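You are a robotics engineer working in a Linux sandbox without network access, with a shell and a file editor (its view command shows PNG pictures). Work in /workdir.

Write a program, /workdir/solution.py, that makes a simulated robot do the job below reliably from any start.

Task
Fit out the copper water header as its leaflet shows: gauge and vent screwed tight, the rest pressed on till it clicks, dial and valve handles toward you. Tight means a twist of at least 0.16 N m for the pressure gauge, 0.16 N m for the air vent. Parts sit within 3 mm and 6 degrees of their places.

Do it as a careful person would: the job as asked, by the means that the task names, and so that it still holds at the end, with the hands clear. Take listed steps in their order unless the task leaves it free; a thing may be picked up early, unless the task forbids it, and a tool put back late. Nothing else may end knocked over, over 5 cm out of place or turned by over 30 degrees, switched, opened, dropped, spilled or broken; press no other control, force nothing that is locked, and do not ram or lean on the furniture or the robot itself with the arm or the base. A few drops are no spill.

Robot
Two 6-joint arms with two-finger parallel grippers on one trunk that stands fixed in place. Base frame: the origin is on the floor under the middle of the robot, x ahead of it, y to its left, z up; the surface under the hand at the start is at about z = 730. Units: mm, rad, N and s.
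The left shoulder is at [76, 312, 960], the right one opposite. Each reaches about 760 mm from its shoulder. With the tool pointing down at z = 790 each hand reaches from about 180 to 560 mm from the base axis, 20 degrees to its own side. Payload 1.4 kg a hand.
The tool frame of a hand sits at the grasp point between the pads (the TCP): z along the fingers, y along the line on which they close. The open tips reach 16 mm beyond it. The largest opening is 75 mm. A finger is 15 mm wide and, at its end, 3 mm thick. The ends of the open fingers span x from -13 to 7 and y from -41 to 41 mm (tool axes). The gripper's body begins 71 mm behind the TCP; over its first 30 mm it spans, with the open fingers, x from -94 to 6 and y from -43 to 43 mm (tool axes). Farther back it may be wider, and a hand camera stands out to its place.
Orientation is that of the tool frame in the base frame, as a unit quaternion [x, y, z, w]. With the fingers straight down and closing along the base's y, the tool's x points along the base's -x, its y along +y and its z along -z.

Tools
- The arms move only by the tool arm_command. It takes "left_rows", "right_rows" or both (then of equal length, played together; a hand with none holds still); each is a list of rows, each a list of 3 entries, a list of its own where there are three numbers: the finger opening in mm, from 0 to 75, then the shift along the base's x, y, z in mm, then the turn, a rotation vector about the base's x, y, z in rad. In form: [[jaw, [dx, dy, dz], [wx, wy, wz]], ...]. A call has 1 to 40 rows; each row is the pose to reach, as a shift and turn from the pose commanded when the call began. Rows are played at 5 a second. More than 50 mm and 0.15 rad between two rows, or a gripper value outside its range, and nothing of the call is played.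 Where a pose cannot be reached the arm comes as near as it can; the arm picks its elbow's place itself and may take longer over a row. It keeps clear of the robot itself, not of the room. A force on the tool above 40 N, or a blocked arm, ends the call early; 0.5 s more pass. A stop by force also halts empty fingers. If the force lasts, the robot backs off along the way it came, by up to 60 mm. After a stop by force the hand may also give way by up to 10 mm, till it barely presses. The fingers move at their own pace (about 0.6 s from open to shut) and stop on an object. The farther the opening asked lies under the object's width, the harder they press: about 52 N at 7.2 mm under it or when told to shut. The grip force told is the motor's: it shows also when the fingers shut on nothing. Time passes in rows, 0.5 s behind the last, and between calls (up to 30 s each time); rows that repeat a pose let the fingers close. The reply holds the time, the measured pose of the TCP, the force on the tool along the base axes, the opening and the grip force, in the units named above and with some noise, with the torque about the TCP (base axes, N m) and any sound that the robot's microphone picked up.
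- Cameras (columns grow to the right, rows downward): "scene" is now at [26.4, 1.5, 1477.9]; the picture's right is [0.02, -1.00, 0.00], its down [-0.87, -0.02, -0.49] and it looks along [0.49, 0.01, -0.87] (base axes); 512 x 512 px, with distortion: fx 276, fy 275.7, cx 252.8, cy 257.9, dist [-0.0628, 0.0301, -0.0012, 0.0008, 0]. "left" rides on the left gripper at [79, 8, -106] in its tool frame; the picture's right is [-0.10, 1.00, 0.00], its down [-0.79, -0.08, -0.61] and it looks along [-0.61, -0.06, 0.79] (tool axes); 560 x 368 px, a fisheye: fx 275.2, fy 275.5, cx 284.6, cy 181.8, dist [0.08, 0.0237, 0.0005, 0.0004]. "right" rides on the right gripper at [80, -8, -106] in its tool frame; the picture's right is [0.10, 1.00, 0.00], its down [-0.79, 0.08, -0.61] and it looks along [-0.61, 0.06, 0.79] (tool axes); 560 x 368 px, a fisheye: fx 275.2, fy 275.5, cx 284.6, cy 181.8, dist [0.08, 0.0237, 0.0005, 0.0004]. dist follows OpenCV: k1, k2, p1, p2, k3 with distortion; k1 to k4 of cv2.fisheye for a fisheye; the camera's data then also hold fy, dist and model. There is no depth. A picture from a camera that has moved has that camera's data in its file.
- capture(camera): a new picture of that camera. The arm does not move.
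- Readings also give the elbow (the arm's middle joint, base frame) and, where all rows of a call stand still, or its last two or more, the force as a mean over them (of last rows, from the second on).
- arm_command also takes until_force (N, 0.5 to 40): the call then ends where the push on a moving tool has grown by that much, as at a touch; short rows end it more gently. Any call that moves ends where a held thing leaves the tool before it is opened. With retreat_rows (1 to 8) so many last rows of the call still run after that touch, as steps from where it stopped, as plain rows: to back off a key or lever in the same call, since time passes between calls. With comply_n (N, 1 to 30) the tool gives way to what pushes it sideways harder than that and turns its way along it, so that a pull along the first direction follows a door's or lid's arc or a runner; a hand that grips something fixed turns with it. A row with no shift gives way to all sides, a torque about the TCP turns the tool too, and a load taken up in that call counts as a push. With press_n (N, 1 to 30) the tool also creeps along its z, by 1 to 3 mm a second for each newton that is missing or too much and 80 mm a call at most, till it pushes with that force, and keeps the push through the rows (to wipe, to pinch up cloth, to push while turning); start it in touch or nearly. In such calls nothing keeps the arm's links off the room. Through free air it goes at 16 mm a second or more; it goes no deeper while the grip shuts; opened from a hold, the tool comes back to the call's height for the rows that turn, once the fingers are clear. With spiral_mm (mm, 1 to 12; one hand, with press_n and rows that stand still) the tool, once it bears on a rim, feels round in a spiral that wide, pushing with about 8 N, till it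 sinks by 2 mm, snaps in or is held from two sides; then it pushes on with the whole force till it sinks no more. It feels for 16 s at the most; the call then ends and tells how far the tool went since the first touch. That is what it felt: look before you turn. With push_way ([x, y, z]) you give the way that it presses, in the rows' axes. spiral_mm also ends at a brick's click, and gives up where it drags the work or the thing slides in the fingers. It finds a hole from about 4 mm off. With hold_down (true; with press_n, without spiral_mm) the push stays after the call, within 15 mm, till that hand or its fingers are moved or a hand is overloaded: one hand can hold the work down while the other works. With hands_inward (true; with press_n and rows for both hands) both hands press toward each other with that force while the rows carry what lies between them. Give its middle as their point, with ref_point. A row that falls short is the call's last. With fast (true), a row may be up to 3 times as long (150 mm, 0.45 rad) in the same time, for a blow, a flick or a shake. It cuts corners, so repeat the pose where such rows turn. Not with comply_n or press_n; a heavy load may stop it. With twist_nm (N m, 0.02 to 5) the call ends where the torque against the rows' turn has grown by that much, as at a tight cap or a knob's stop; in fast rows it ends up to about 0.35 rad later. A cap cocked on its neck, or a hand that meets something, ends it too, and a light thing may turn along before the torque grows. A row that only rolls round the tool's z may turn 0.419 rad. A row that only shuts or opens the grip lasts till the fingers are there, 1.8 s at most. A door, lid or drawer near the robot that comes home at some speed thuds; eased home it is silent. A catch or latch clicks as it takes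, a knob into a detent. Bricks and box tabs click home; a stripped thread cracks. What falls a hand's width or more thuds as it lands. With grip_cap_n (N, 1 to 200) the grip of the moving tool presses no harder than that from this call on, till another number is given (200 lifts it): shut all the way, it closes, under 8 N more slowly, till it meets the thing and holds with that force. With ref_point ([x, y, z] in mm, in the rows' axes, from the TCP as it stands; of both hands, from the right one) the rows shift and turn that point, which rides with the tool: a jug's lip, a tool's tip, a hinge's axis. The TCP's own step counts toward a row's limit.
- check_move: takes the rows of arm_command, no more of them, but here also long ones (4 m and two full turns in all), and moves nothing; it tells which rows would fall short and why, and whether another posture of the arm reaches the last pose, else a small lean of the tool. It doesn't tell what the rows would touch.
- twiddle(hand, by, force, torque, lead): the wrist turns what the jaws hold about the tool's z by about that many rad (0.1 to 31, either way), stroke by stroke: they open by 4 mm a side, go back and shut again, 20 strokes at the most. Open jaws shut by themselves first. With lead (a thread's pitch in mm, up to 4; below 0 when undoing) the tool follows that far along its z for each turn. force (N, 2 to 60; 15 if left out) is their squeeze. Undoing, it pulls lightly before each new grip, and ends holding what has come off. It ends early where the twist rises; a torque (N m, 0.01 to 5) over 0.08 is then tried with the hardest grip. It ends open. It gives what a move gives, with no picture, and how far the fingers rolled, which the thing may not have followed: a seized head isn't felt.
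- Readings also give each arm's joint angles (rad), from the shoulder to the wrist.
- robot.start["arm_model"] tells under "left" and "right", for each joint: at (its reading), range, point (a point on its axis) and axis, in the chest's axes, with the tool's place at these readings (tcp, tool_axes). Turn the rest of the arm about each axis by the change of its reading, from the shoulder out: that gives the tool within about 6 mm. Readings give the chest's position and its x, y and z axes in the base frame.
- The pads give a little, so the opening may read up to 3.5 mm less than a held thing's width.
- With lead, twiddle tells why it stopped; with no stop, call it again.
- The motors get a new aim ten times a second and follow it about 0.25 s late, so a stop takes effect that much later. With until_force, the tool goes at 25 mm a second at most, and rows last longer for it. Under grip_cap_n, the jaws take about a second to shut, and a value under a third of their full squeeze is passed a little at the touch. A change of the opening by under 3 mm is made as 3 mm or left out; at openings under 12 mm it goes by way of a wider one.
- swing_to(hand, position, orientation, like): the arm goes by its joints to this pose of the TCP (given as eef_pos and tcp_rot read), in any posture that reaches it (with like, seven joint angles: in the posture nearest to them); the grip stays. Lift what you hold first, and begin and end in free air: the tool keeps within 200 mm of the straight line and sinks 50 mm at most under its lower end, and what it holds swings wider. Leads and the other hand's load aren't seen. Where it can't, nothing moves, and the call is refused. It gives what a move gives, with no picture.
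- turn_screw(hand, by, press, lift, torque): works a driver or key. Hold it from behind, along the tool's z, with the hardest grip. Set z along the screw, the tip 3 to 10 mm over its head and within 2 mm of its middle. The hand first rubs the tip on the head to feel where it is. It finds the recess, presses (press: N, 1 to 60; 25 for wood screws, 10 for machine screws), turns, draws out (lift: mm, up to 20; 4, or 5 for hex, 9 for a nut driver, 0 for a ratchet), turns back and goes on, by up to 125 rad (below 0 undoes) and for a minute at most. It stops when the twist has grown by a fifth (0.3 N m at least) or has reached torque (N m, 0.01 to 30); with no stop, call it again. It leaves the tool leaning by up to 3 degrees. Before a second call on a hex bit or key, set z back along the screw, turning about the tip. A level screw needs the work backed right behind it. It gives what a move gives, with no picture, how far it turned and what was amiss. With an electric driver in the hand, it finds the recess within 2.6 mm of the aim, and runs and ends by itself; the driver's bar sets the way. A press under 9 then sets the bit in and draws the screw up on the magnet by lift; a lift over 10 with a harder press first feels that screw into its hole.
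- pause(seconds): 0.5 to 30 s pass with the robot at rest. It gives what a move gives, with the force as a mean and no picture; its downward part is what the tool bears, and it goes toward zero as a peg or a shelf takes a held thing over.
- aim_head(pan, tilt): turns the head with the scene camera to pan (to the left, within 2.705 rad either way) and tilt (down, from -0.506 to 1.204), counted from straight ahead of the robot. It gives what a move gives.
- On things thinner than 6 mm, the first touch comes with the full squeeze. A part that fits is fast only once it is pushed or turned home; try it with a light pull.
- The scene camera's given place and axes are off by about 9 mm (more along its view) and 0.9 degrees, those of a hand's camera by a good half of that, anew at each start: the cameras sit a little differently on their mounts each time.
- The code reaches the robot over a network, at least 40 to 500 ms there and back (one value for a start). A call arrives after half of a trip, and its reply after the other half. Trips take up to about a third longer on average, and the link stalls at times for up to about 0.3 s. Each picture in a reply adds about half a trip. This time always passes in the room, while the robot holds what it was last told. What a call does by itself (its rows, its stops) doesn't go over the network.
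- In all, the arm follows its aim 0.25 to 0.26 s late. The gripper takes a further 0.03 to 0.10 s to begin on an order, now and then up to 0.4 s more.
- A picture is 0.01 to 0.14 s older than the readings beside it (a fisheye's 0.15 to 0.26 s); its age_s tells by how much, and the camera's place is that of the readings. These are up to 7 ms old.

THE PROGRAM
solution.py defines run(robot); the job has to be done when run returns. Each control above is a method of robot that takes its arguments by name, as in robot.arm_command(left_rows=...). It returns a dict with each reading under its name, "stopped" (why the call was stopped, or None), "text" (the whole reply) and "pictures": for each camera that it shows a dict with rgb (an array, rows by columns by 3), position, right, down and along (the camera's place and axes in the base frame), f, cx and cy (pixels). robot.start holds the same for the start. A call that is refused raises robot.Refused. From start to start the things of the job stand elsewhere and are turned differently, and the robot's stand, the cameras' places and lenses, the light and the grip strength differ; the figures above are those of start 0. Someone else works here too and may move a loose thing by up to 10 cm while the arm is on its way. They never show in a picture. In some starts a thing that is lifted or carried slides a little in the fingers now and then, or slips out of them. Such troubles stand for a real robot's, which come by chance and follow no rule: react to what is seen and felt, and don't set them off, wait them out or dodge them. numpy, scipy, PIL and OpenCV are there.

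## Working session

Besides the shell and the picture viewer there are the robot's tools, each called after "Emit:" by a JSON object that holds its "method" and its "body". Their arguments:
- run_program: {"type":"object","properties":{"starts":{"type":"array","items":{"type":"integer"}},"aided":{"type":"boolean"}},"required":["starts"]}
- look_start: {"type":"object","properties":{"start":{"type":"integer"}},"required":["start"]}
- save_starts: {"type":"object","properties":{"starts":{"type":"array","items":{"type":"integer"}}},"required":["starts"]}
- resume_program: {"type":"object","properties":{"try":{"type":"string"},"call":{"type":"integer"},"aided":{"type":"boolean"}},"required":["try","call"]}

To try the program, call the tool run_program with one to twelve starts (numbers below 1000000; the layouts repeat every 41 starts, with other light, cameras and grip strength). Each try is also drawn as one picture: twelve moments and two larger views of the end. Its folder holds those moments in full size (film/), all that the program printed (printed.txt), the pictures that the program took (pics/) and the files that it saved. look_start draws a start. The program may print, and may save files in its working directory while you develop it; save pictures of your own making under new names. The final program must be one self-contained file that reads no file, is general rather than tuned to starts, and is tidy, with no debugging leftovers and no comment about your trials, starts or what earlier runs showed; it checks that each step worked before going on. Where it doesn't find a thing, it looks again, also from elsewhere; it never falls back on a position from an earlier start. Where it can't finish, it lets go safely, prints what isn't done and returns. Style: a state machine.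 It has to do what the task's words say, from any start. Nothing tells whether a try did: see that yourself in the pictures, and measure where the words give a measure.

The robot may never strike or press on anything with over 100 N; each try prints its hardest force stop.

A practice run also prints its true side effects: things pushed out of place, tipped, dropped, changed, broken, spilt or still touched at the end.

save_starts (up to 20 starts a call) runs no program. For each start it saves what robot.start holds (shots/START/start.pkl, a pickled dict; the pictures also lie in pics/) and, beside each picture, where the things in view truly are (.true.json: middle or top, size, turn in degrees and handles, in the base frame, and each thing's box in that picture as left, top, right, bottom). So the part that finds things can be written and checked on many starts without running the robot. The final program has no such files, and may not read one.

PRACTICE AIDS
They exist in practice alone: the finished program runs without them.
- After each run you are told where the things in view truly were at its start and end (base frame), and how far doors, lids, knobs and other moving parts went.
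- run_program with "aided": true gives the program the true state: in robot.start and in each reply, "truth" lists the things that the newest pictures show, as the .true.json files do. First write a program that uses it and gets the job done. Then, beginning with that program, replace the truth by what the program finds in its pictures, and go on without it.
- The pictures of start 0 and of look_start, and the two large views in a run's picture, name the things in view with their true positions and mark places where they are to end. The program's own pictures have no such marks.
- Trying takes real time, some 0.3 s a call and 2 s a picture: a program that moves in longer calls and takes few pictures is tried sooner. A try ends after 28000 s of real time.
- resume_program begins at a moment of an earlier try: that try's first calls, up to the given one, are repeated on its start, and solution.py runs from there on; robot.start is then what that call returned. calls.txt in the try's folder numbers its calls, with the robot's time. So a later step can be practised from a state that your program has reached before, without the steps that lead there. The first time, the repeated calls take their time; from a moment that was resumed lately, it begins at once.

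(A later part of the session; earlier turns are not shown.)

Emit:
{"method": "save_starts", "body": {"starts": [40,41,42,43,82]}}

```text
shots/40: start.pkl, pics/000_scene.true.json, pics/000_right.true.json, pics/000_left.true.json
shots/41: start.pkl, pics/000_scene.true.json, pics/000_right.true.json, pics/000_left.true.json
shots/42: start.pkl, pics/000_scene.true.json, pics/000_right.true.json, pics/000_left.true.json
shots/43: start.pkl, pics/000_scene.true.json, pics/000_right.true.json, pics/000_left.true.json
shots/82: start.pkl, pics/000_scene.true.json, pics/000_right.true.json, pics/000_left.true.json
```

```bash
cd /workdir; cat > cam.py <<'E'
import numpy as np, cv2
def basis(p): return np.array([p['right'],p['down'],p['along']],float)
def project(p,P):
    P=np.asarray(P,float); q=(P-np.asarray(p['position']))@basis(p).T
    x,y,z=q[...,0],q[...,1],q[...,2]; d=p['dist']
    if p['model']=='fisheye':
        r=np.hypot(x,y)+1e-9; t=np.arctan2(r,z); t2=t*t
        td=t*(1+t2*(d[0]+t2*(d[1]+t2*(d[2]+t2*d[3])))); u,v=x/r*td,y/r*td
    else:
        x,y=x/z,y/z; r2=x*x+y*y; k=1+r2*(d[0]+r2*(d[1]+r2*d[4]))
        u=x*k+2*d[2]*x*y+d[3]*(r2+2*x*x); v=y*k+d[2]*(r2+2*y*y)+2*d[3]*x*y
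    return np.stack([u*p['f']+p['cx'],v*p['fy']+p['cy']],-1)
def ortho(p,x0,x1,y0,y1,z,res=1.0):
    xs=np.arange(x1,x0,-res); ys=np.arange(y1,y0,-res)
    X,Y=np.meshgrid(xs,ys,indexing='ij')
    uv=project(p,np.stack([X,Y,np.full_like(X,z)],-1)).astype(np.float32)
    return cv2.remap(p['rgb'],uv[...,0],uv[...,1],cv2.INTER_CUBIC)
E
python3 - <<'E'
import pickle,numpy as np,cv2
from cam import *
from PIL import Image
for g in range(2):
    ims=[]
    for s in range(g*12,g*12+12):
        d=pickle.load(open(f'shots/{s}/start.pkl','rb'))
        im=ortho(d['pictures']['scene'],130,1150,-650,550,740,2.4).copy()
        cv2.putText(im,str(s),(5,25),0,0.9,(255,0,255),2)
        ims.append(im)
    Image.fromarray(np.vstack([np.hstack(ims[i*4:i*4+4]) for i in range(3)])).save(f'v/g{g}.png')
E
```

```text
(no output)
```

View /workdir/v/g0.png

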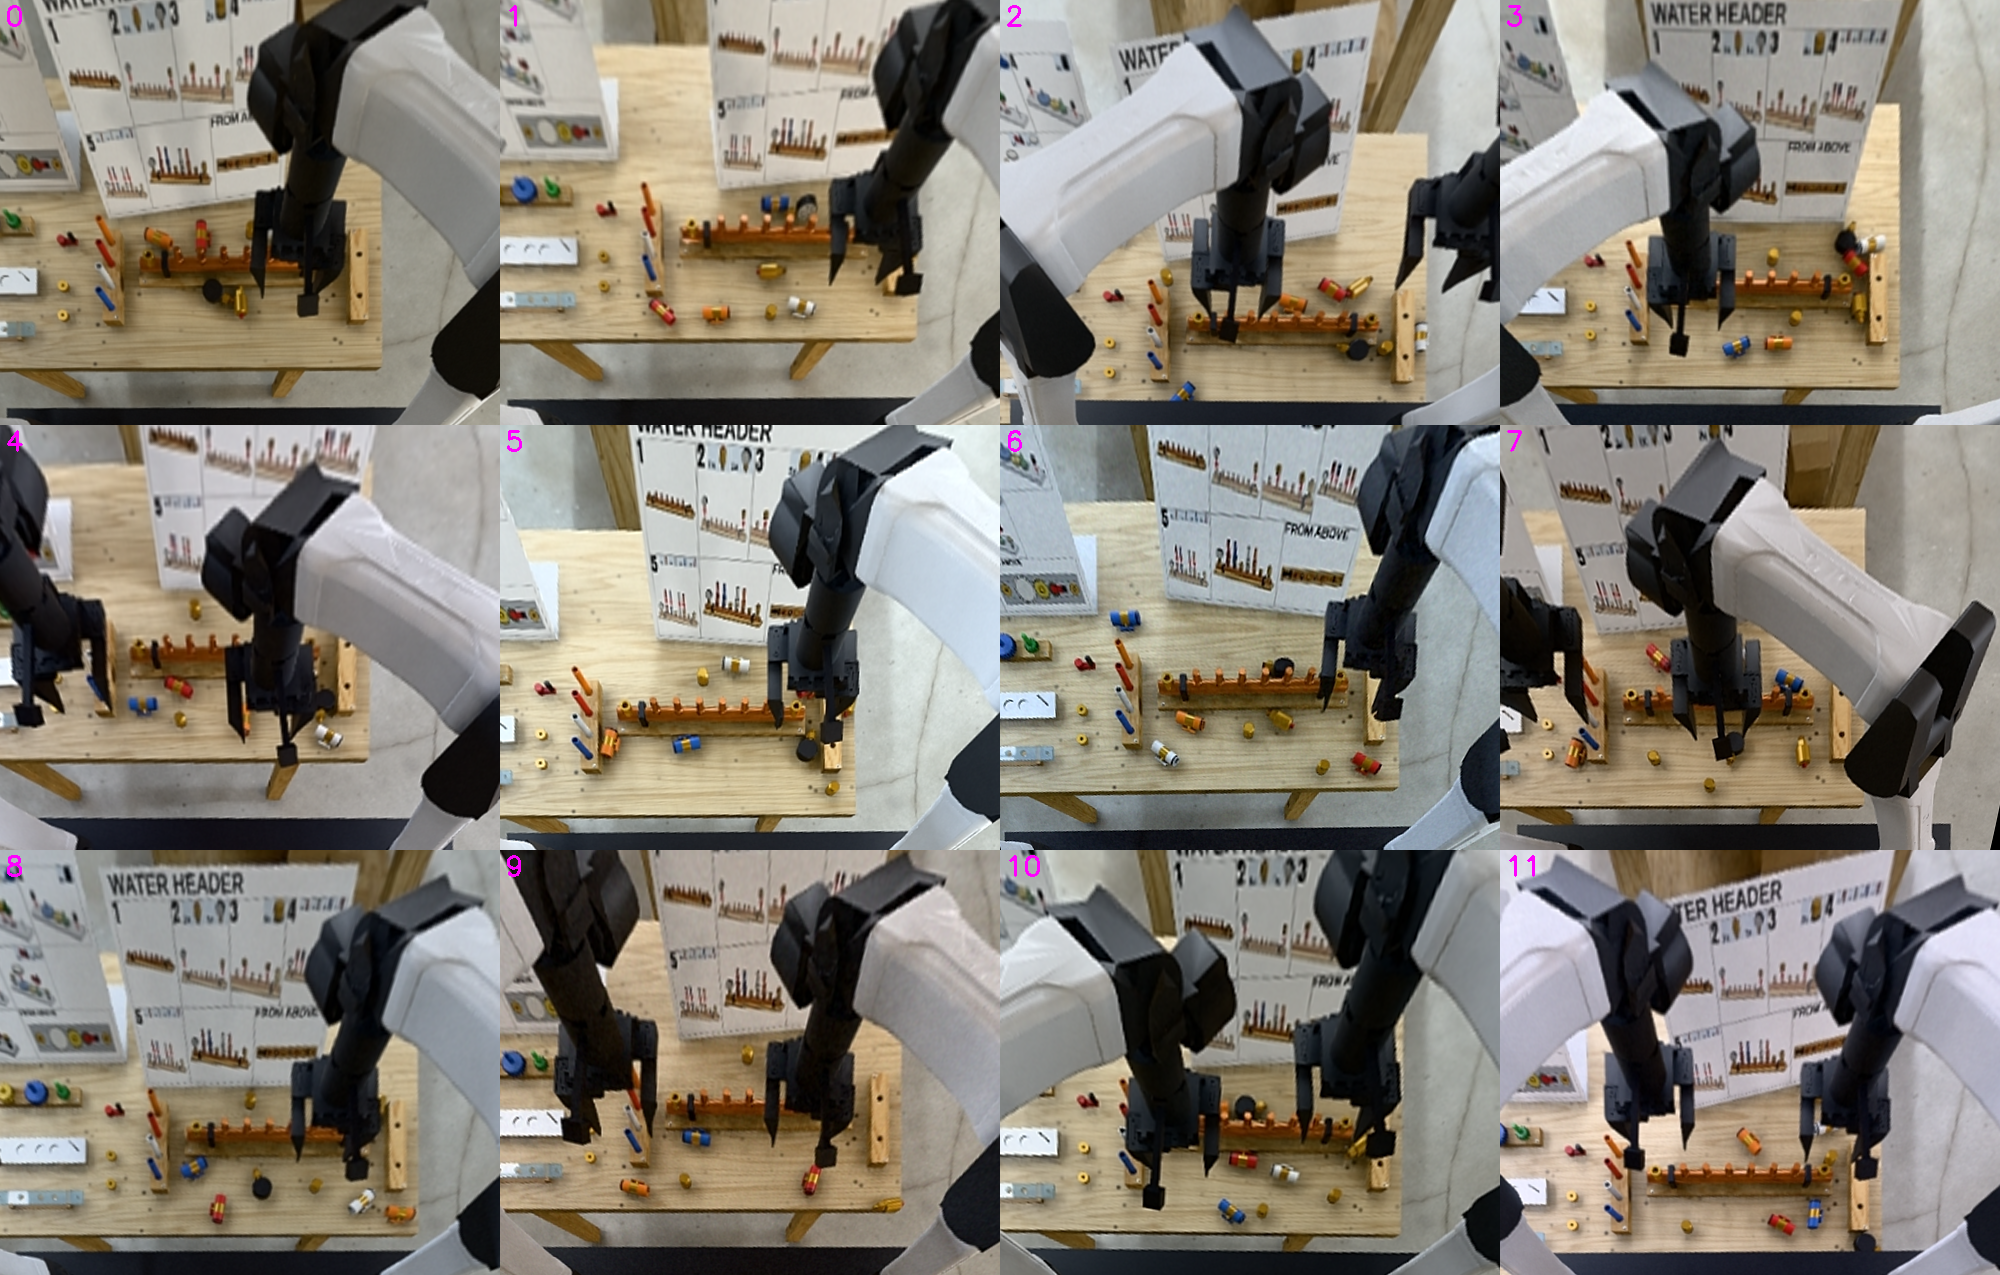

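```bash
cd /workdir; cat > kin.py <<'E'
import numpy as np
from scipy.spatial.transform import Rotation as Rot
class Kin:
    def __init__(s,start,side):
        m=start['arm_model'][side]; s.idx=[0,1,3,4,5,6]
        C=np.array(start['chest position']); A=np.array(start['chest axes']).T
        s.at=np.array(m['at'])[s.idx]; s.rng=np.array(m['range'])[s.idx]
        s.pt=np.array(m['point'])[s.idx]@A.T+C; s.ax=np.array(m['axis'])[s.idx]@A.T
        s.ax/=np.linalg.norm(s.ax,axis=1)[:,None]
        s.tcp=A@np.array(m['tcp'])+C; s.R=Rot.from_matrix(A@np.array(m['tool_axes']).T).as_matrix()
    def fk(s,q,full=False):
        R=np.eye(3);t=np.zeros(3);P=[];W=[]
        for i in range(6):
            P.append(R@s.pt[i]+t);W.append(R@s.ax[i])
            r=Rot.from_rotvec(s.ax[i]*(q[i]-s.at[i])).as_matrix()
            t=t+R@(s.pt[i]-r@s.pt[i]);R=R@r
        p=R@s.tcp+t
        return (p,R@s.R,np.array(P),np.array(W)) if full else (p,R@s.R)
if __name__=='__main__':
    import pickle
    np.set_printoptions(precision=3,suppress=True)
    for st in [0,1,5]:
      d=pickle.load(open(f'shots/{st}/start.pkl','rb'))
      for side in ['left','right']:
        k=Kin(d,side)
        p,R,P,W=k.fk(np.array([0,0,np.pi/2,0,np.pi/2,0]),True)
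        print(side,p,R.tolist().__len__());print(np.hstack([P,W]));print(R)
E
python3 kin.py | head -45
cat > solution.py <<'E'
import numpy as np, os, pickle, sys, time
from scipy.spatial.transform import Rotation as Rot
def R_of(r,h): return Rot.from_quat(r[h+'_tcp_rot']).as_matrix()
DOWN=np.diag([-1.,1,-1])
def ori(yaw=0,pitch=0): return Rot.from_euler('z',yaw,degrees=True).as_matrix()@Rot.from_euler('y',-pitch,degrees=True).as_matrix()@DOWN
def run(robot):
    print(os.getcwd(), os.listdir('.'), os.path.exists('/workdir/kin.py'), dir(robot))
    r=robot.start
    print([ (t['name'],t['centre']) for t in r['truth']])
    cmd={h:(np.array(r[h+'_eef_pos']),R_of(r,h)) for h in ('left','right')}
    log=[]
    def go(h,p,R,jaw=75):
        p0,R0=cmd[h]; d=np.array(p,float)-p0; w=Rot.from_matrix(R@R0.T).as_rotvec()
        n=int(max(np.linalg.norm(d)/40,np.linalg.norm(w)/0.12))+1
        rows=[[jaw,(d*(i+1)/n).tolist(),(w*(i+1)/n).tolist()] for i in range(n)]
        t=time.time()
        r=robot.arm_command(**{h+'_rows':rows}); cmd[h]=(np.array(p,float),R)
        print('go',h,p,'->',r[h+'_eef_pos'],np.degrees(Rot.from_matrix(R_of(r,h)@R.T).as_rotvec()).round(1),r['stopped'],list(r['pictures']),r[h+'_force'],time.time()-t)
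        log.append(r)
        return r
    def cap(c):
        t=time.time(); r=robot.capture(camera=c); log.append(r); print('cap',c,time.time()-t, r['text'][:300]); return r
    r=go('right',[250,-480,1000],ori()); print(r['text'])
    r=robot.aim_head(pan=0,tilt=1.0); print(r['text'], list(r['pictures']))
    cap('scene')
    go('right',[450,-100,950],ori(0,0)); cap('right')
    go('right',[600,-50,930],ori(0,40)); cap('right')
    go('right',[640,-80,840],ori(0,30)); cap('right')
    go('right',[640,-10,930],ori(0,45)); cap('right')
    go('right',[450,-10,930],ori(0,0));
    go('right',[440,-10,800],ori(0,0)); cap('right')
    go('right',[440,-200,850],ori(0,0)); cap('right')
    go('right',[520,-200,850],ori(0,0)); cap('right')
    go('right',[600,-128,850],ori(0,0)); cap('right')
    go('right',[600,-128,800],ori(0,0)); cap('right')
    go('right',[600,-128,900],ori(0,0))
    pickle.dump(log,open('log.pkl','wb'))
E
```

```text
left [ 565.34   299.824 1239.922] 3
[[  60.     299.9    919.2      0.       0.      -1.   ]
 [  80.006  299.81   960.1      0.       1.       0.   ]
 [  80.019  299.81  1224.091    0.       1.      -0.   ]
 [ 325.061  299.891 1284.046    0.       1.      -0.   ]
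 [ 399.024  299.911 1323.475    0.      -0.       1.   ]
 [ 434.363  299.845 1284.008   -1.       0.       0.   ]]
[[-0.  0.  1.]
 [-0.  1. -0.]
 [-1. -0. -0.]]
right [ 565.323 -300.083 1240.036] 3
[[  60.    -300.1    919.2      0.       0.       1.   ]
 [  80.052 -300.058  960.1      0.       1.       0.   ]
 [  80.079 -300.064 1224.111    0.       1.       0.   ]
 [ 325.017 -300.099 1284.045    0.       1.      -0.   ]
 [ 398.962 -300.157 1323.546    0.      -0.      -1.   ]
 [ 434.319 -300.083 1284.031    1.      -0.      -0.   ]]
[[-0.  0.  1.]
 [-0.  1. -0.]
 [-1. -0. -0.]]
left [ 565.272  299.882 1239.942] 3
[[  60.     299.9    919.1      0.       0.      -1.   ]
 [  80.     299.83   960.       0.       1.       0.   ]
 [  79.956  299.87  1223.95     0.       1.      -0.   ]
 [ 325.005  299.853 1283.98     0.       1.       0.   ]
 [ 398.941  299.844 1323.503    0.       0.       1.   ]
 [ 434.309  299.861 1283.97    -1.       0.       0.   ]]
[[-0.  0.  1.]
 [-0.  1. -0.]
 [-1. -0. -0.]]
right [ 565.363 -300.05  1240.066] 3
[[  60.    -300.1    919.1      0.       0.       1.   ]
 [  79.988 -300.093  960.       0.       1.       0.   ]
 [  79.977 -300.083 1224.05     0.       1.      -0.   ]
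 [ 325.003 -300.128 1284.072    0.       1.      -0.   ]
 [ 399.086 -300.135 1323.578    0.      -0.      -1.   ]
 [ 434.304 -300.107 1283.992    1.       0.       0.   ]]
[[ 0. -0.  1.]
 [ 0.  1.  0.]
 [-1.  0.  0.]]
left [ 564.93   300.335 1239.785] 3
[[  59.68   300.024  918.9      0.       0.      -1.   ]
 [  79.74   300.021  959.8     -0.001    1.       0.   ]
 [  79.706  299.999 1223.823   -0.001    1.      -0.   ]
 [ 324.661  300.164 1283.802   -0.001    1.       0.   ]
```

Emit:
{"method": "run_program", "body": {"starts": [0], "aided": true}}

```text
start 0: the program ran to its end; ended at 21 s after 23 calls; force stops 0; side effects: none; picture: runs/005_start0/film.png
truly, at the start (base frame, mm): red valve middle [587.0, 54.0, 741.0], turned -91.0 degrees; red pipe middle [515.0, 265.0, 781.0], turned 90.0 degrees; blue valve middle [604.0, -237.0, 741.0], turned -159.0 degrees; blue pipe middle [415.0, 265.0, 781.0], turned 90.0 degrees; white valve middle [597.0, -128.0, 741.0], turned -172.0 degrees; white pipe middle [465.0, 265.0, 781.0], turned 90.0 degrees; orange valve middle [587.0, 157.0, 741.0], turned -24.0 degrees; orange pipe middle [565.0, 265.0, 781.0], turned 90.0 degrees; stop cap middle [602.0, -58.0, 745.0], turned -147.0 degrees; stop cap middle [432.0, -202.0, 745.0], turned -142.0 degrees; pressure gauge middle [451.0, 19.0, 746.0], turned 155.0 degrees; air vent middle [431.0, -34.0, 746.0], turned 1.0 degrees; clear cover middle [370.0, 557.0, 746.0], turned -90.0 degrees; thumb nut middle [405.0, 385.0, 737.0], turned 90.0 degrees; thumb nut middle [475.0, 385.0, 737.0], turned 90.0 degrees; turntable base middle [485.0, 557.0, 758.0], turned -90.0 degrees
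truly, at the end (base frame, mm): red valve middle [587.0, 54.0, 741.0], turned -91.0 degrees; red pipe middle [515.0, 265.0, 781.0], turned 90.0 degrees; blue valve middle [604.0, -237.0, 741.0], turned -159.0 degrees; blue pipe middle [415.0, 265.0, 781.0], turned 90.0 degrees; white valve middle [597.0, -128.0, 741.0], turned -172.0 degrees; white pipe middle [465.0, 265.0, 781.0], turned 90.0 degrees; orange valve middle [587.0, 157.0, 741.0], turned -24.0 degrees; orange pipe middle [565.0, 265.0, 781.0], turned 90.0 degrees; stop cap middle [602.0, -58.0, 745.0], turned -147.0 degrees; stop cap middle [432.0, -202.0, 745.0], turned -142.0 degrees; pressure gauge middle [451.0, 19.0, 746.0], turned 155.0 degrees; air vent middle [431.0, -34.0, 746.0], turned 1.0 degrees; clear cover middle [370.0, 557.0, 746.0], turned -90.0 degrees; leaflet middle [764.0, 86.0, 863.0], turned -82.0 degrees; thumb nut middle [405.0, 385.0, 737.0], turned 90.0 degrees; thumb nut middle [475.0, 385.0, 737.0], turned 90.0 degrees
 the tool's z of: [2.967, -1.396]
chest position: [-0.0, -0.1, 960.1]
chest axes: [[1.0, 0.0, 0.0], [0.0, 1.0, 0.0], [0.0, 0.0, 1.0]]
head pan, tilt: [0.021, 1.054]
time_s: 3.8
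left_eef_pos: [243.1, 482.6, 980.1]
left_tcp_rot: [-0.001, 1.0, 0.005, 0.0]
left_force: [-0.7, 0.5, 0.4]
left_moment: [0.04, -0.01, -0.03]
left_grip_width: 75.0
left_grasp_force: 0.0
left_joint angles: [-0.674, 0.066, 0.0, 1.756, 1.312, 1.578, -0.672]
left_elbow: [89.0, 322.9, 1222.8]
right_eef_pos: [250.4, -480.4, 1001.2]
right_tcp_rot: [0.001, 1.0, -0.002, -0.001]
right_force: [-2.3, 1.3, -0.5]
right_moment: [-0.05, 0.01, 0.0]
right_grip_width: 75.0
right_grasp_force: 0.1
right_joint angles: [-0.653, 0.089, 0.0, 1.648, 1.401, 1.576, -0.651]
right_elbow: [95.1, -326.1, 1223.0]
chest position: [-0.0, -0.1, 960.1]
chest axes: [[1.0, 0.0, 0.0], [0.0, 1.0, 0.0], [0.0, 0.0, 1.0]]
head pan, tilt: [0.0, 1.0] []
cap scene 0.8622674942016602 taken
go right [450, -100, 950] -> [438.7, -117.9, 953.3] [0.8 0.  0.2] None [] [-5.2, -2.2, -1.0] 1.3015527725219727
cap right 0.894129753112793 taken
go right [600, -50, 930] -> [591.1, -68.6, 933.7] [ 0.6 -0.1  0.1] None [] [-5.5, -2.8, -0.3] 0.9163169860839844
cap right 1.1124944686889648 taken
go right [640, -80, 840] -> [630.0, -100.3, 844.2] [ 0.6 -0.9 -0.3] None [] [-2.7, -0.4, 0.0] 0.6188552379608154
cap right 1.025714635848999 taken
go right [640, -10, 930] -> [631.3, -28.2, 929.1] [ 0.1 -0.2  0.4] None [] [-2.6, -1.8, 1.0] 0.6111981868743896
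cap right 0.8468203544616699 taken
go right [450, -10, 930] -> [622.6, -28.9, 928.1] [  0.  -43.3   0. ] None [] [1.8, 2.2, 0.8] 0.4557015895843506
go right [440, -10, 800] -> [609.4, -29.0, 800.1] [  0.2 -43.2   0. ] None [] [0.9, 0.7, 1.1] 0.734550952911377
cap right 0.8498380184173584 taken
go right [440, -200, 850] -> [610.8, -219.9, 850.1] [  0.1 -43.3  -0.2] None [] [6.0, 2.2, -1.5] 0.8724262714385986
cap right 1.0957283973693848 taken
go right [520, -200, 850] -> [692.0, -218.9, 850.5] [  0.  -43.4  -0.4] None [] [-9.9, -0.5, -0.8] 0.7668633460998535
cap right 0.8354442119598389 taken
go right [600, -128, 850] -> [713.8, -201.1, 854.1] [  0.4 -44.2   0. ] None [] [-4.0, -0.9, 1.3] 0.43427515029907227
cap right 0.8107492923736572 taken
go right [600, -128, 800] -> [710.1, -201.1, 801.4] [  0.4 -43.3   0.1] None [] [8.3, 0.2, -1.2] 0.5648109912872314
cap right 0.8094863891601562 taken
go right [600, -128, 900] -> [707.8, -203.0, 869.5] [  0.2 -43.4  -0.1] None [] [-2.6, -0.4, 2.1] 0.6382415294647217
```

```bash
cd /workdir; ls runs/005_start0 runs/005_start0/pics; head -c 2500 runs/005_start0/printed.txt; cat runs/005_start0/calls.txt | cut -c1-200 | head -8; python3 - <<'E'
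import pickle
L=pickle.load(open('runs/005_start0/log.pkl','rb'))
for r in L:
    t=r['text']; i=t.find('time_s'); print(list(r.keys())[:3], repr(t[:i]) if i>0 else t[:60].replace('\n','|'), list(r['pictures']), len(r.get('truth',[])))
print(L[1].keys())
E
```

```text
runs/005_start0:
calls.txt
film
film.png
log.pkl
pics
printed.txt
solution.py

runs/005_start0/pics:
000_left.json
000_left.png
000_right.json
000_right.png
000_scene.json
000_scene.png
003_scene.json
003_scene.png
005_right.json
005_right.png
007_right.json
007_right.png
010_right.json
010_right.png
012_right.json
012_right.png
015_right.json
015_right.png
018_right.json
018_right.png
020_right.json
020_right.png
022_right.json
022_right.png
024_right.json
024_right.png
/workdir/runs/005_start0 ['.link', 'solution.py', 'printed.txt', 'pics'] True ['Refused', '__class__', '__delattr__', '__dict__', '__dir__', '__doc__', '__eq__', '__firstlineno__', '__format__', '__ge__', '__getattr__', '__getattribute__', '__getstate__', '__gt__', '__hash__', '__init__', '__init_subclass__', '__le__', '__lt__', '__module__', '__ne__', '__new__', '__reduce__', '__reduce_ex__', '__repr__', '__setattr__', '__sizeof__', '__static_attributes__', '__str__', '__subclasshook__', '__weakref__', '_answer', '_n', 'start']
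[('red valve', [587.0, 54.0, 741.0]), ('red pipe', [515.0, 265.0, 781.0]), ('blue valve', [604.0, -237.0, 741.0]), ('blue pipe', [415.0, 265.0, 781.0]), ('white valve', [597.0, -128.0, 741.0]), ('white pipe', [465.0, 265.0, 781.0]), ('orange valve', [587.0, 157.0, 741.0]), ('orange pipe', [565.0, 265.0, 781.0]), ('stop cap', [602.0, -58.0, 745.0]), ('stop cap', [432.0, -202.0, 745.0]), ('pressure gauge', [451.0, 19.0, 746.0]), ('air vent', [431.0, -34.0, 746.0]), ('clear cover', [370.0, 557.0, 746.0]), ('thumb nut', [405.0, 385.0, 737.0]), ('thumb nut', [475.0, 385.0, 737.0]), ('turntable base', [485.0, 557.0, 758.0])]
go right [250, -480, 1000] -> [250.2, -480.3, 1001.2] [-0.2  0.1  0. ] None [] [-2.5, 2.4, -2.0] 1.3309059143066406
time_s: 2.6
left_eef_pos: [243.1, 482.6, 980.1]
left_tcp_rot: [-0.001, 1.0, 0.005, 0.0]
left_force: [0.7, -0.5, -0.5]
left_moment: [-0.01, 0.0, -0.03]
left_grip_width: 75.0
left_grasp_force: 0.2
left_joint angles: [-0.674, 0.066, 0.0, 1.756, 1.312, 1.578, -0.672]
left_elbow: [89.0, 322.9, 1222.8]
right_eef_pos: [250.2, -480.3, 1001.2]
right_tcp_rot: [0.0, 1.0, -0.002, -0.001]
right_force: [-2.5, 2.4, -2.0]
right_moment: [-0.08, -0.02, -0.08]
right_grip_width: 75.0
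right_grasp_force: 0.0
right_joint angles: [-0.653, 0.089, 0.0, 1.649, 1.401, 1.578, -0.653]
right_elbow: [95.1, -326.1, 1223.0]
right joints allow a turn about the tool's z of: [2.967, -1.396]
chest position: [-0.0, -0.1, 960.1]
chest axes: [[1.0, 0.0, 0.0], [0.0, 1.0, 0.0], [0.0, 0.0, 1.0]]
head pan, tilt: [0.021, 1.054]
time_s: 3.8
left_eef_pos: [243.1, 482.6, 980.1]
left_tcp_rot: [-0.001, 1.0, 0.005, 0.0]
left_force: [-0.7, 0.5, 0.4]
left_moment: [0.04, -0.01, -0.03]
left_grip_width: 75.0
left_grasp_force: 0.0
left_joint angles: [-0.674, 0.066, 0.0, 1.756, 1.312, 1.578, -0.672]
left_elbow: [89.0, 322.9, 1222.8]
right_eef_pos: [250.4, -480.4, 1001.2]
right_tcp_rot: [0.001, 1.0, -0.002, -0.001]
right_force: [-2.3, 1.3, -0.5]
right_moment: [-1 2.6 s arm_command
2 3.8 s aim_head
3 3.9 s capture
4 6.7 s arm_command
5 6.8 s capture
6 8.7 s arm_command
7 8.8 s capture
8 10.1 s arm_command
['stopped', 'text', 'time_s'] time_s: 2.6|left_eef_pos: [243.1, 482.6, 980.1]|left_tcp_rot [] 16
['stopped', 'text', 'taken'] taken ['scene'] 16
['stopped', 'text', 'time_s'] time_s: 6.7|left_eef_pos: [243.1, 482.7, 980.1]|left_tcp_rot [] 16
['stopped', 'text', 'taken'] taken ['right'] 16
['stopped', 'text', 'time_s'] time_s: 8.7|left_eef_pos: [243.1, 482.6, 980.1]|left_tcp_rot [] 16
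['stopped', 'text', 'taken'] taken ['right'] 16
['stopped', 'text', 'time_s'] time_s: 10.1|left_eef_pos: [243.1, 482.6, 980.1]|left_tcp_ro [] 16
['stopped', 'text', 'taken'] taken ['right'] 16
['stopped', 'text', 'time_s'] time_s: 11.5|left_eef_pos: [243.0, 482.7, 980.1]|left_tcp_ro [] 16
['stopped', 'text', 'taken'] taken ['right'] 16
['stopped', 'text', 'time_s'] time_s: 12.5|left_eef_pos: [243.1, 482.6, 980.1]|left_tcp_ro [] 16
['stopped', 'text', 'time_s'] time_s: 13.9|left_eef_pos: [243.1, 482.6, 980.1]|left_tcp_ro [] 16
['stopped', 'text', 'taken'] taken ['right'] 16
['stopped', 'text', 'time_s'] time_s: 15.7|left_eef_pos: [243.1, 482.6, 980.1]|left_tcp_ro [] 16
['stopped', 'text', 'taken'] taken ['right'] 16
['stopped', 'text', 'time_s'] time_s: 17.3|left_eef_pos: [243.1, 482.6, 980.1]|left_tcp_ro [] 16
['stopped', 'text', 'taken'] taken ['right'] 16
['stopped', 'text', 'time_s'] time_s: 18.3|left_eef_pos: [243.1, 482.5, 980.1]|left_tcp_ro [] 16
['stopped', 'text', 'taken'] taken ['right'] 16
['stopped', 'text', 'time_s'] time_s: 19.5|left_eef_pos: [243.1, 482.6, 980.1]|left_tcp_ro [] 16
['stopped', 'text', 'taken'] taken ['right'] 16
['stopped', 'text', 'time_s'] time_s: 20.8|left_eef_pos: [243.1, 482.6, 980.1]|left_tcp_ro [] 16
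dict_keys(['stopped', 'text', 'taken', 'truth', 'pictures'])
```

```bash
cd /workdir; python3 - <<'E'
import pickle
L=pickle.load(open('runs/005_start0/log.pkl','rb'))
for r in L:
    if 'time_s' in r:
        print(r['right_eef_pos'],r['right_joint angles'],[ (k,v) for k,v in r.items() if k not in L[0]], r['text'].split('\n')[-2:] if len(r['text'].split('\n'))>len(L[0]['text'].split('\n')) else '')
print(L[0].keys())
E
cat > mont.py <<'E'
import sys
from PIL import Image,ImageDraw
# mont.py out cols scale files... ; hand pictures are turned by 180 deg
out,cols,s=sys.argv[1],int(sys.argv[2]),float(sys.argv[3])
ims=[]
for f in sys.argv[4:]:
    im=Image.open(f).convert('RGB')
    if im.size==(560,368): im=im.rotate(180)
    im=im.resize((int(im.width*s),int(im.height*s)),Image.LANCZOS)
    ImageDraw.Draw(im).text((3,3),f.split('/')[-1],fill=(255,0,255)); ims.append(im)
w=max(i.width for i in ims);h=max(i.height for i in ims)
M=Image.new('RGB',(w*cols,h*((len(ims)+cols-1)//cols)))
for k,i in enumerate(ims): M.paste(i,(k%cols*w,k//cols*h))
M.save(out)
E
cd runs/005_start0/pics; python3 /workdir/mont.py /workdir/v/a.png 2 1.6 007_right.png 010_right.png 012_right.png 015_right.png 018_right.png 020_right.png
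```

```text
[250.2, -480.3, 1001.2] [-0.653, 0.089, 0.0, 1.649, 1.401, 1.578, -0.653] [] 
[438.7, -117.9, 953.3] [0.403, 0.815, 0.0, 0.785, 1.536, 1.559, 0.4] [('right hand out of reach, approached as far as the arm can', 'row 11 (row 11: joint 4 at its end (1 is at the shoulder); short by 20.0 mm and 0.0 rad)')] ['chest axes: [[1.0, 0.0001, 0.0], [-0.0001, 1.0, 0.0], [0.0, 0.0, 1.0]]', 'head pan, tilt: [0.0, 1.0]']
[591.1, -68.6, 933.7] [0.466, 0.833, 0.0, 0.937, 0.723, 1.857, 0.372] [] 
[630.0, -100.3, 844.2] [0.363, 1.286, 0.0, 0.368, 0.976, 1.749, 0.325] [] 
[631.3, -28.2, 929.1] [0.51, 1.204, 0.0, 0.291, 0.923, 1.918, 0.372] [] 
[622.6, -28.9, 928.1] [0.513, 1.178, 0.0, 0.33, 0.946, 1.915, 0.389] [('right hand out of reach, approached as far as the arm can', 'row 1 (row 1: the arm is stretched; short by 17.0 mm and 0.07 rad)')] ['chest axes: [[1.0, 0.0, 0.0], [0.0, 1.0, 0.0], [0.0, 0.0, 1.0]]', 'head pan, tilt: [0.0, 1.0]']
[609.4, -29.0, 800.1] [0.525, 1.079, 0.0, 1.038, 0.34, 1.918, 0.4] [] 
[610.8, -219.9, 850.1] [0.169, 0.723, 0.0, 1.506, 0.164, 1.686, 0.127] [] 
[692.0, -218.9, 850.5] [0.147, 1.089, 0.0, 0.827, 0.471, 1.672, 0.112] [] 
[713.8, -201.1, 854.1] [0.171, 1.339, 0.0, 0.328, 0.71, 1.684, 0.126] [('right hand out of reach, approached as far as the arm can', 'row 1 (row 1: the arm is stretched; short by 11.0 mm and 0.0 rad)')] ['chest axes: [[1.0, 0.0, 0.0], [0.0, 1.0, 0.0], [0.0, 0.0, 1.0]]', 'head pan, tilt: [0.0, 1.0]']
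[710.1, -201.1, 801.4] [0.171, 1.304, 0.0, 0.597, 0.49, 1.684, 0.126] [] 
[707.8, -203.0, 869.5] [0.169, 1.316, 0.0, 0.304, 0.771, 1.684, 0.126] [('right hand out of reach, approached as far as the arm can', 'row 3 (row 3: the arm is stretched; short by 31.0 mm and 0.0 rad)')] ['chest axes: [[1.0, 0.0, 0.0], [0.0, 1.0, 0.0], [0.0, 0.0, 1.0]]', 'head pan, tilt: [0.0, 1.0]']
dict_keys(['stopped', 'text', 'time_s', 'left_eef_pos', 'left_tcp_rot', 'left_force', 'left_moment', 'left_grip_width', 'left_grasp_force', 'left_joint angles', 'left_elbow', 'right_eef_pos', 'right_tcp_rot', 'right_force', 'right_moment', 'right_grip_width', 'right_grasp_force', 'right_joint angles', 'right_elbow', "right joints allow a turn about the tool's z of", 'chest position', 'chest axes', 'head pan, tilt', 'truth', 'pictures'])
```

View /workdir/v/a.png

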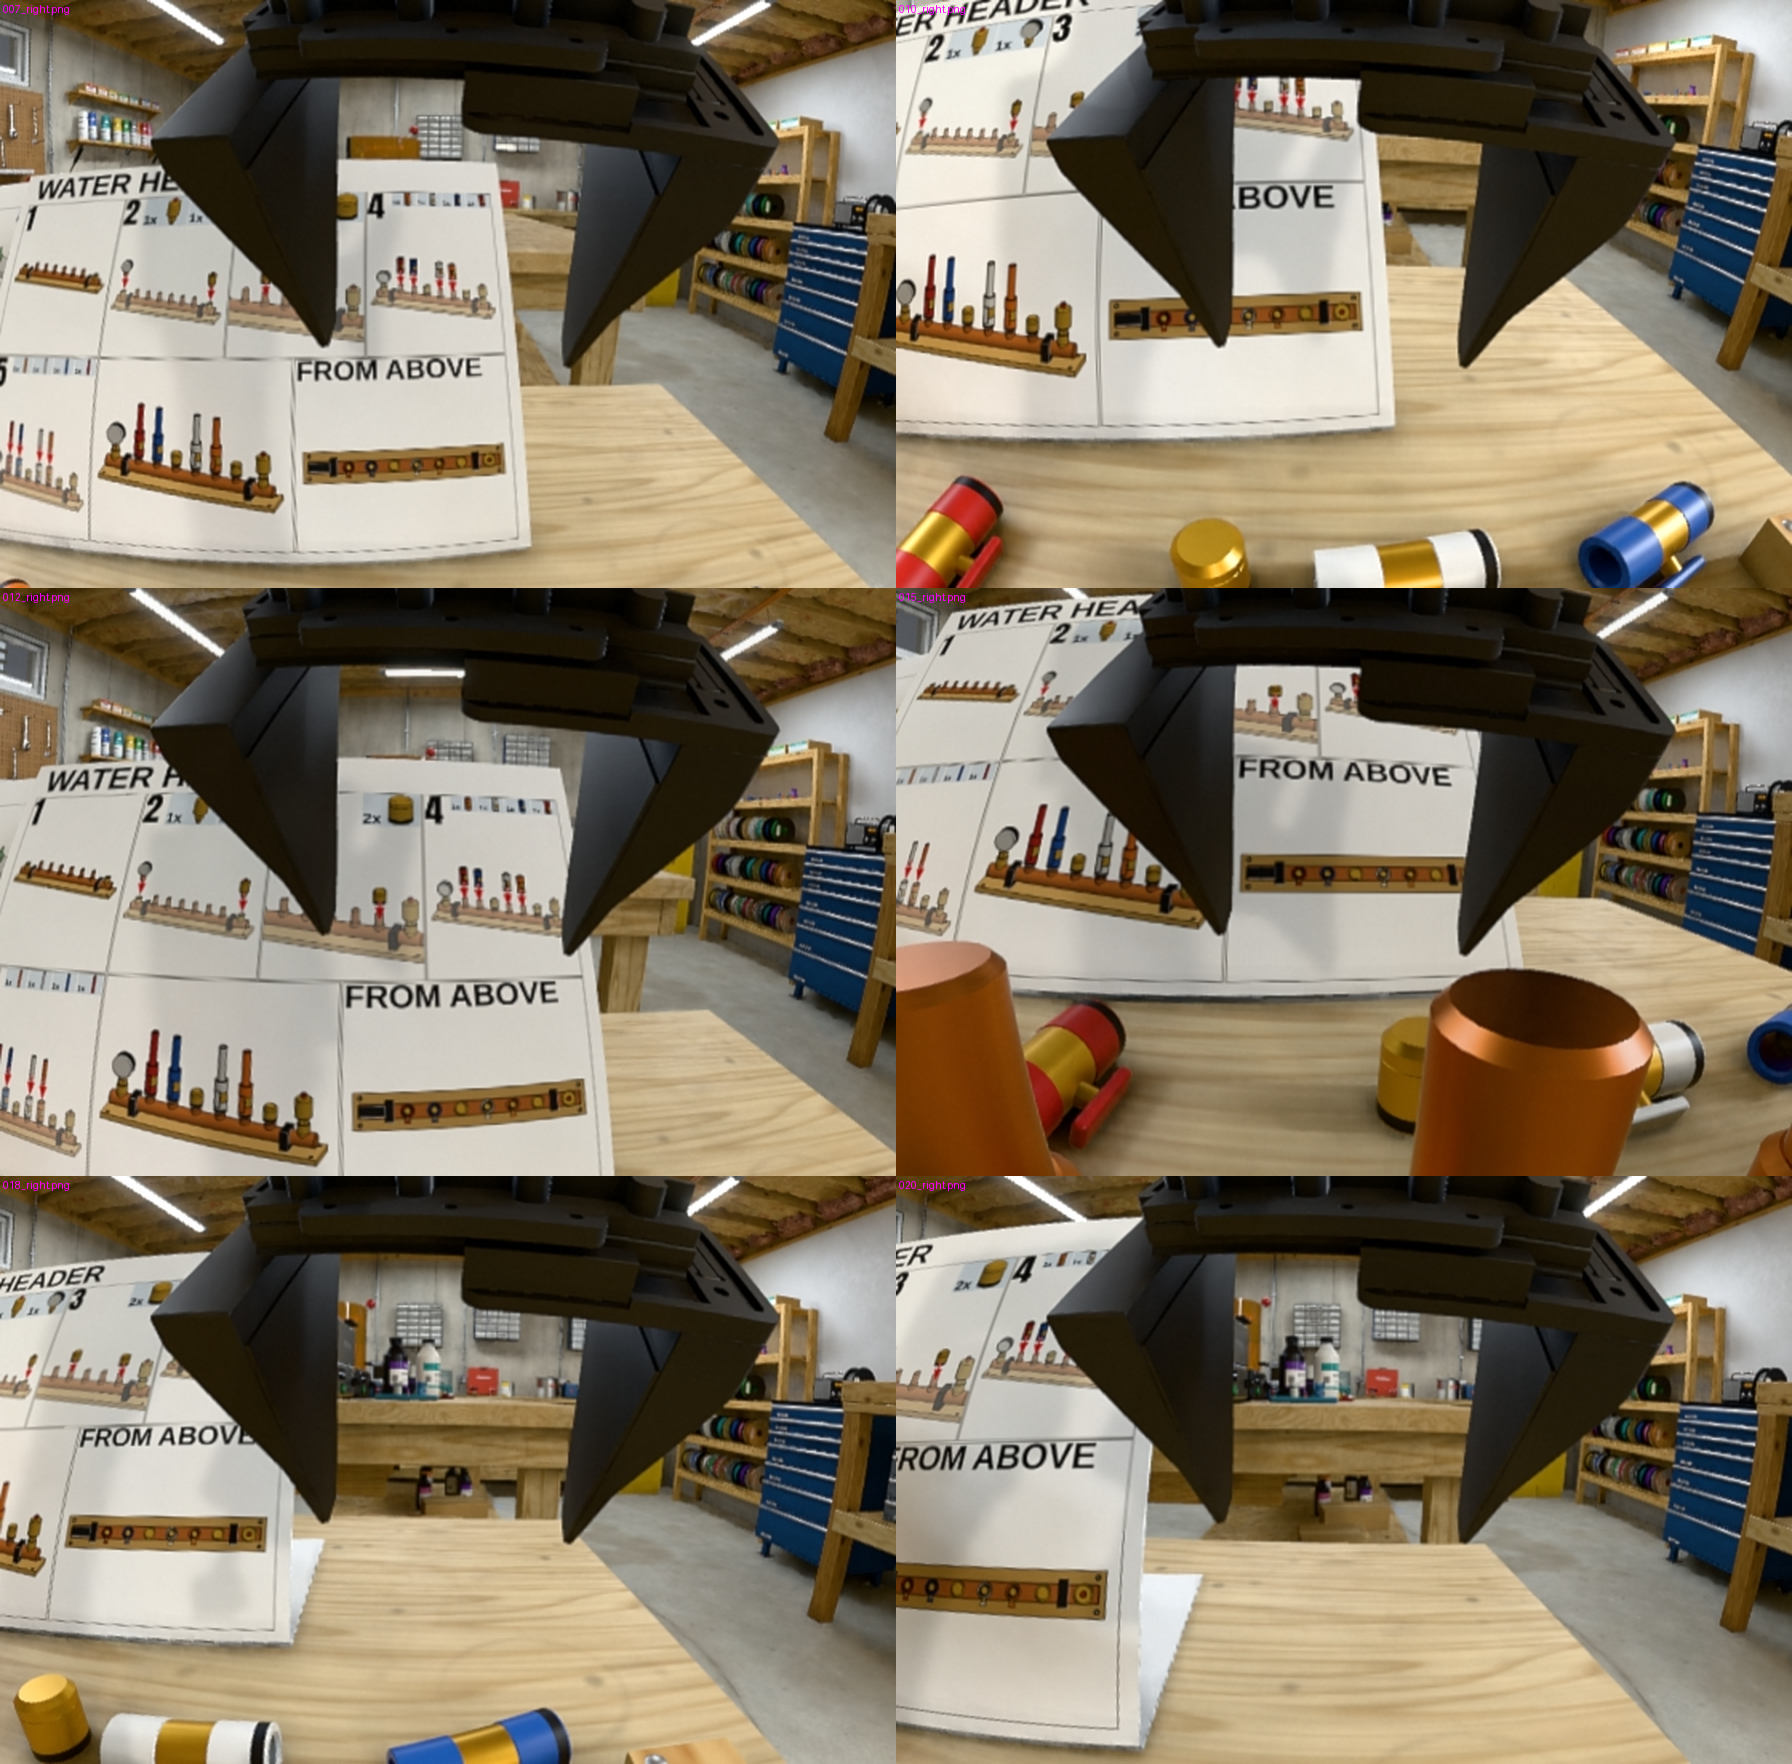

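```bash
cd /workdir; python3 - <<'E'
import json,pickle,numpy as np
for s in list(range(44))+[82]:
    T={}
    for c in ['scene','left','right']:
        for t in json.load(open(f'shots/{s}/pics/000_{c}.true.json'))['things']:
            T[(t['name'],tuple(t['centre']))]=t
    o=f'{s:2d} '
    for k,t in sorted(T.items()):
        n=t['name']; c=t['centre']
        if n=='blue pipe': o=o[:3]+f'R({c[0]:.0f},{c[1]:.0f}) '+o[3:]
        if 'valve' in n or n in('air vent','pressure gauge','stop cap'):
            o+=f"{n[0]}({c[0]:.0f},{c[1]:.0f}"+(f",z{c[2]:.0f}" if c[2]>746 or c[2]<741 else '')+(f",t{t['tilt']}" if t['tilt'] not in(0,90) or (n=='stop cap' and t['tilt']) or (n!='stop cap' and not t['tilt']) else '')+') '
    print(o)
E
```

```text
 0 R(415,265) a(431,-34) b(604,-237) o(587,157) p(451,19,t83) r(587,54) s(432,-202) s(602,-58) w(597,-128) 
 1 R(465,165) a(486,-112) b(653,-122) o(386,19) p(630,-182,z749,t69) r(395,143) s(390,-111) s(517,-443) w(401,-183) 
 2 R(265,165) a(458,-301) b(201,108) o(417,-146) p(312,-284,z749,t94) r(456,-240) s(316,-364) s(478,151) w(342,-452) 
 3 R(365,215) a(421,-314) b(325,-21) o(339,-118) p(596,-287) r(533,-308) s(396,-161) s(543,-105) w(579,-339) 
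 4 R(465,315) a(473,-65) b(453,223) o(419,-12) p(453,-204) r(501,136) s(421,135) s(679,100) w(378,-216) 
 5 R(365,315) a(501,-300) b(403,92) o(402,270) p(400,-202) r(539,-209) s(293,-257) s(562,51) w(596,-29) 
 6 R(415,215) a(443,-134) b(685,228) o(440,79) p(564,-131,z747,t85) r(334,-334) s(330,-233) s(418,-60) w(364,140) 
 7 R(365,315) a(355,-168) b(518,-135) o(355,367) p(364,-4) r(573,171) s(278,51) s(343,182) w(580,-14) 
 8 R(365,165) a(532,-362) b(390,80) o(278,-416) p(356,-78) r(293,26) s(348,-213) s(555,-55) w(306,-327) 
 9 R(415,215) a(287,-380) b(454,78) o(334,226) p(575,-218) r(351,-195) s(347,106) s(647,-44) w(617,-106) 
10 R(365,215) a(428,-306,z757,t74) b(276,-10) o(522,31) p(526,-55) r(404,-38) s(282,-84) s(320,-254) w(374,-136) 
11 R(265,265) a(570,-206) b(276,-204) o(456,-47) p(199,-334) r(257,-122) s(248,108) s(412,-240) w(494,-232) 
12 R(365,265) a(361,-230) b(575,-86) o(553,81) p(280,-250) r(517,213) s(313,164) s(383,111) w(285,-354) 
13 R(315,215) a(260,-397) b(483,65) o(465,-5) p(255,-37) r(343,-20) s(485,-307) s(485,-113) w(286,-208) 
14 R(315,265) a(294,-204) b(251,95) o(437,338) p(226,-77,z749,t69) r(338,60) s(240,-118) s(551,140) w(555,-161) 
15 R(415,215) a(317,-146) b(569,0) o(361,-272) p(460,-72,z748,t82) r(360,-374) s(370,120) s(600,132) w(604,-312) 
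16 R(315,315) a(266,-73) b(549,95) o(336,68) p(238,-176) r(556,-12) s(475,-20) s(575,-190) w(228,279) 
17 R(415,215) a(604,-16) b(350,-14) o(382,-133) p(626,-299) r(622,-87) s(333,112) s(680,-363) w(361,-232) 
18 R(415,165) a(625,-431) b(591,121) o(435,47) p(585,-171) r(365,-320) s(383,-78) s(439,-100) w(354,17) 
19 R(415,215) a(593,-184) b(423,3) o(363,-96) p(625,-281) r(345,136) s(373,-269) s(453,-103) w(377,-186) 
20 R(365,265) a(581,-227) b(306,192) o(573,143) p(512,-238,t76) r(343,-125) s(370,14) s(553,-53) w(305,1) 
21 R(410,-177) a(299,-545) b(302,-325) o(331,-179) p(243,-518,z779,t0) r(426,-475) s(232,-371) s(367,-515) w(468,-365) 
22 R(415,265) a(336,-226) b(416,-20) o(418,-228) p(372,-66) r(374,158) s(383,60) s(441,121) w(616,-169) 
23 R(265,265) a(455,-108) b(505,280) o(475,-7) p(228,-244) r(476,81) s(182,98) s(235,25) w(404,-208,z762,t0) 
24 R(415,165) a(359,-310) b(389,-19) o(447,-142) p(613,-301) r(321,-130) s(399,43) s(600,-57) w(357,-223) 
25 R(315,265) a(208,-144) b(549,176) o(505,86) p(451,-248,z751,t108) r(535,-125) s(468,-99) s(500,-23) w(272,28) 
26 R(415,215) a(437,-134) b(320,94) o(363,-241) p(543,-297,z753,t111) r(399,-127) s(399,9) s(615,60) w(298,-90) 
27 R(365,215) a(308,-80) b(562,-99) o(288,45) p(347,-308) r(613,160) s(383,-107) s(494,290) w(342,-180) 
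28 R(415,315) a(627,-123) b(439,11) o(637,247) p(628,-226) r(357,82) s(343,230) s(433,104) w(658,-22) 
29 R(415,165) a(364,-352) b(347,217) o(600,-44) p(461,-95,z748,t84) r(376,8) s(353,96) s(361,-267) w(365,-188) 
30 R(315,215) a(327,-231) b(522,-61) o(305,-81) p(274,-171) r(294,123) s(303,-293) s(501,38) w(511,-193) 
31 R(265,165) a(445,-252) b(493,-23) o(468,69) p(332,-350,z752,t103) r(355,117,z762,t0) s(244,25) s(280,-149) w(479,-304) 
32 R(415,315) a(453,-202) b(391,368) o(463,-78,z762,t0) p(316,27) r(631,190) s(589,10) s(640,268) w(649,-122) 
33 R(415,215) a(450,-283) b(607,-225) o(326,66) p(387,-293) r(608,-14) s(393,-231) s(700,96) w(333,-331) 
34 R(365,115) a(575,-170) b(321,-159) o(294,-436) p(568,-292) r(518,-265) s(477,-504) s(563,-44) w(379,-289) 
35 R(365,315) a(589,-53) b(524,-69) o(333,-158) p(359,-11) r(306,127) s(262,-67) s(347,-87) w(576,102) 
36 R(365,215) a(561,2) b(320,274) o(287,-315) p(349,-158) r(352,-78) s(275,-99) s(539,-190) w(355,4) 
37 R(315,215) a(530,-203) b(520,91) o(476,-28) p(522,-127) r(530,-52) s(236,-249) s(523,29) w(523,-269) 
38 R(415,165) a(390,-318) b(528,226) o(341,75) p(458,-328,t77) r(406,-34) s(332,-71) s(648,138) w(589,-47) 
39 R(365,315) a(298,-222) b(281,285) o(338,389) p(566,-15) r(400,-51) s(370,84) s(594,280) w(518,-206) 
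40 R(415,265) a(585,-347) b(358,-138) o(615,-38) p(462,-210,z749,t92) r(321,154) s(343,-290) s(628,261) w(618,89) 
41 R(415,265) a(431,-34) b(604,-237) o(587,157) p(451,19,t83) r(587,55) s(432,-202) s(602,-58) w(597,-128) 
42 R(465,165) a(486,-112) b(653,-122) o(386,19) p(630,-182,z749,t69) r(395,143) s(390,-111) s(517,-443) w(401,-183) 
43 R(265,165) a(458,-301) b(201,108) o(417,-146) p(312,-284,z749,t94) r(456,-240) s(316,-364) s(478,151) w(342,-452) 
82 R(415,265) a(431,-34) b(604,-237) o(587,157) p(451,19,t83) r(587,54) s(432,-202) s(602,-58) w(597,-128) 
```

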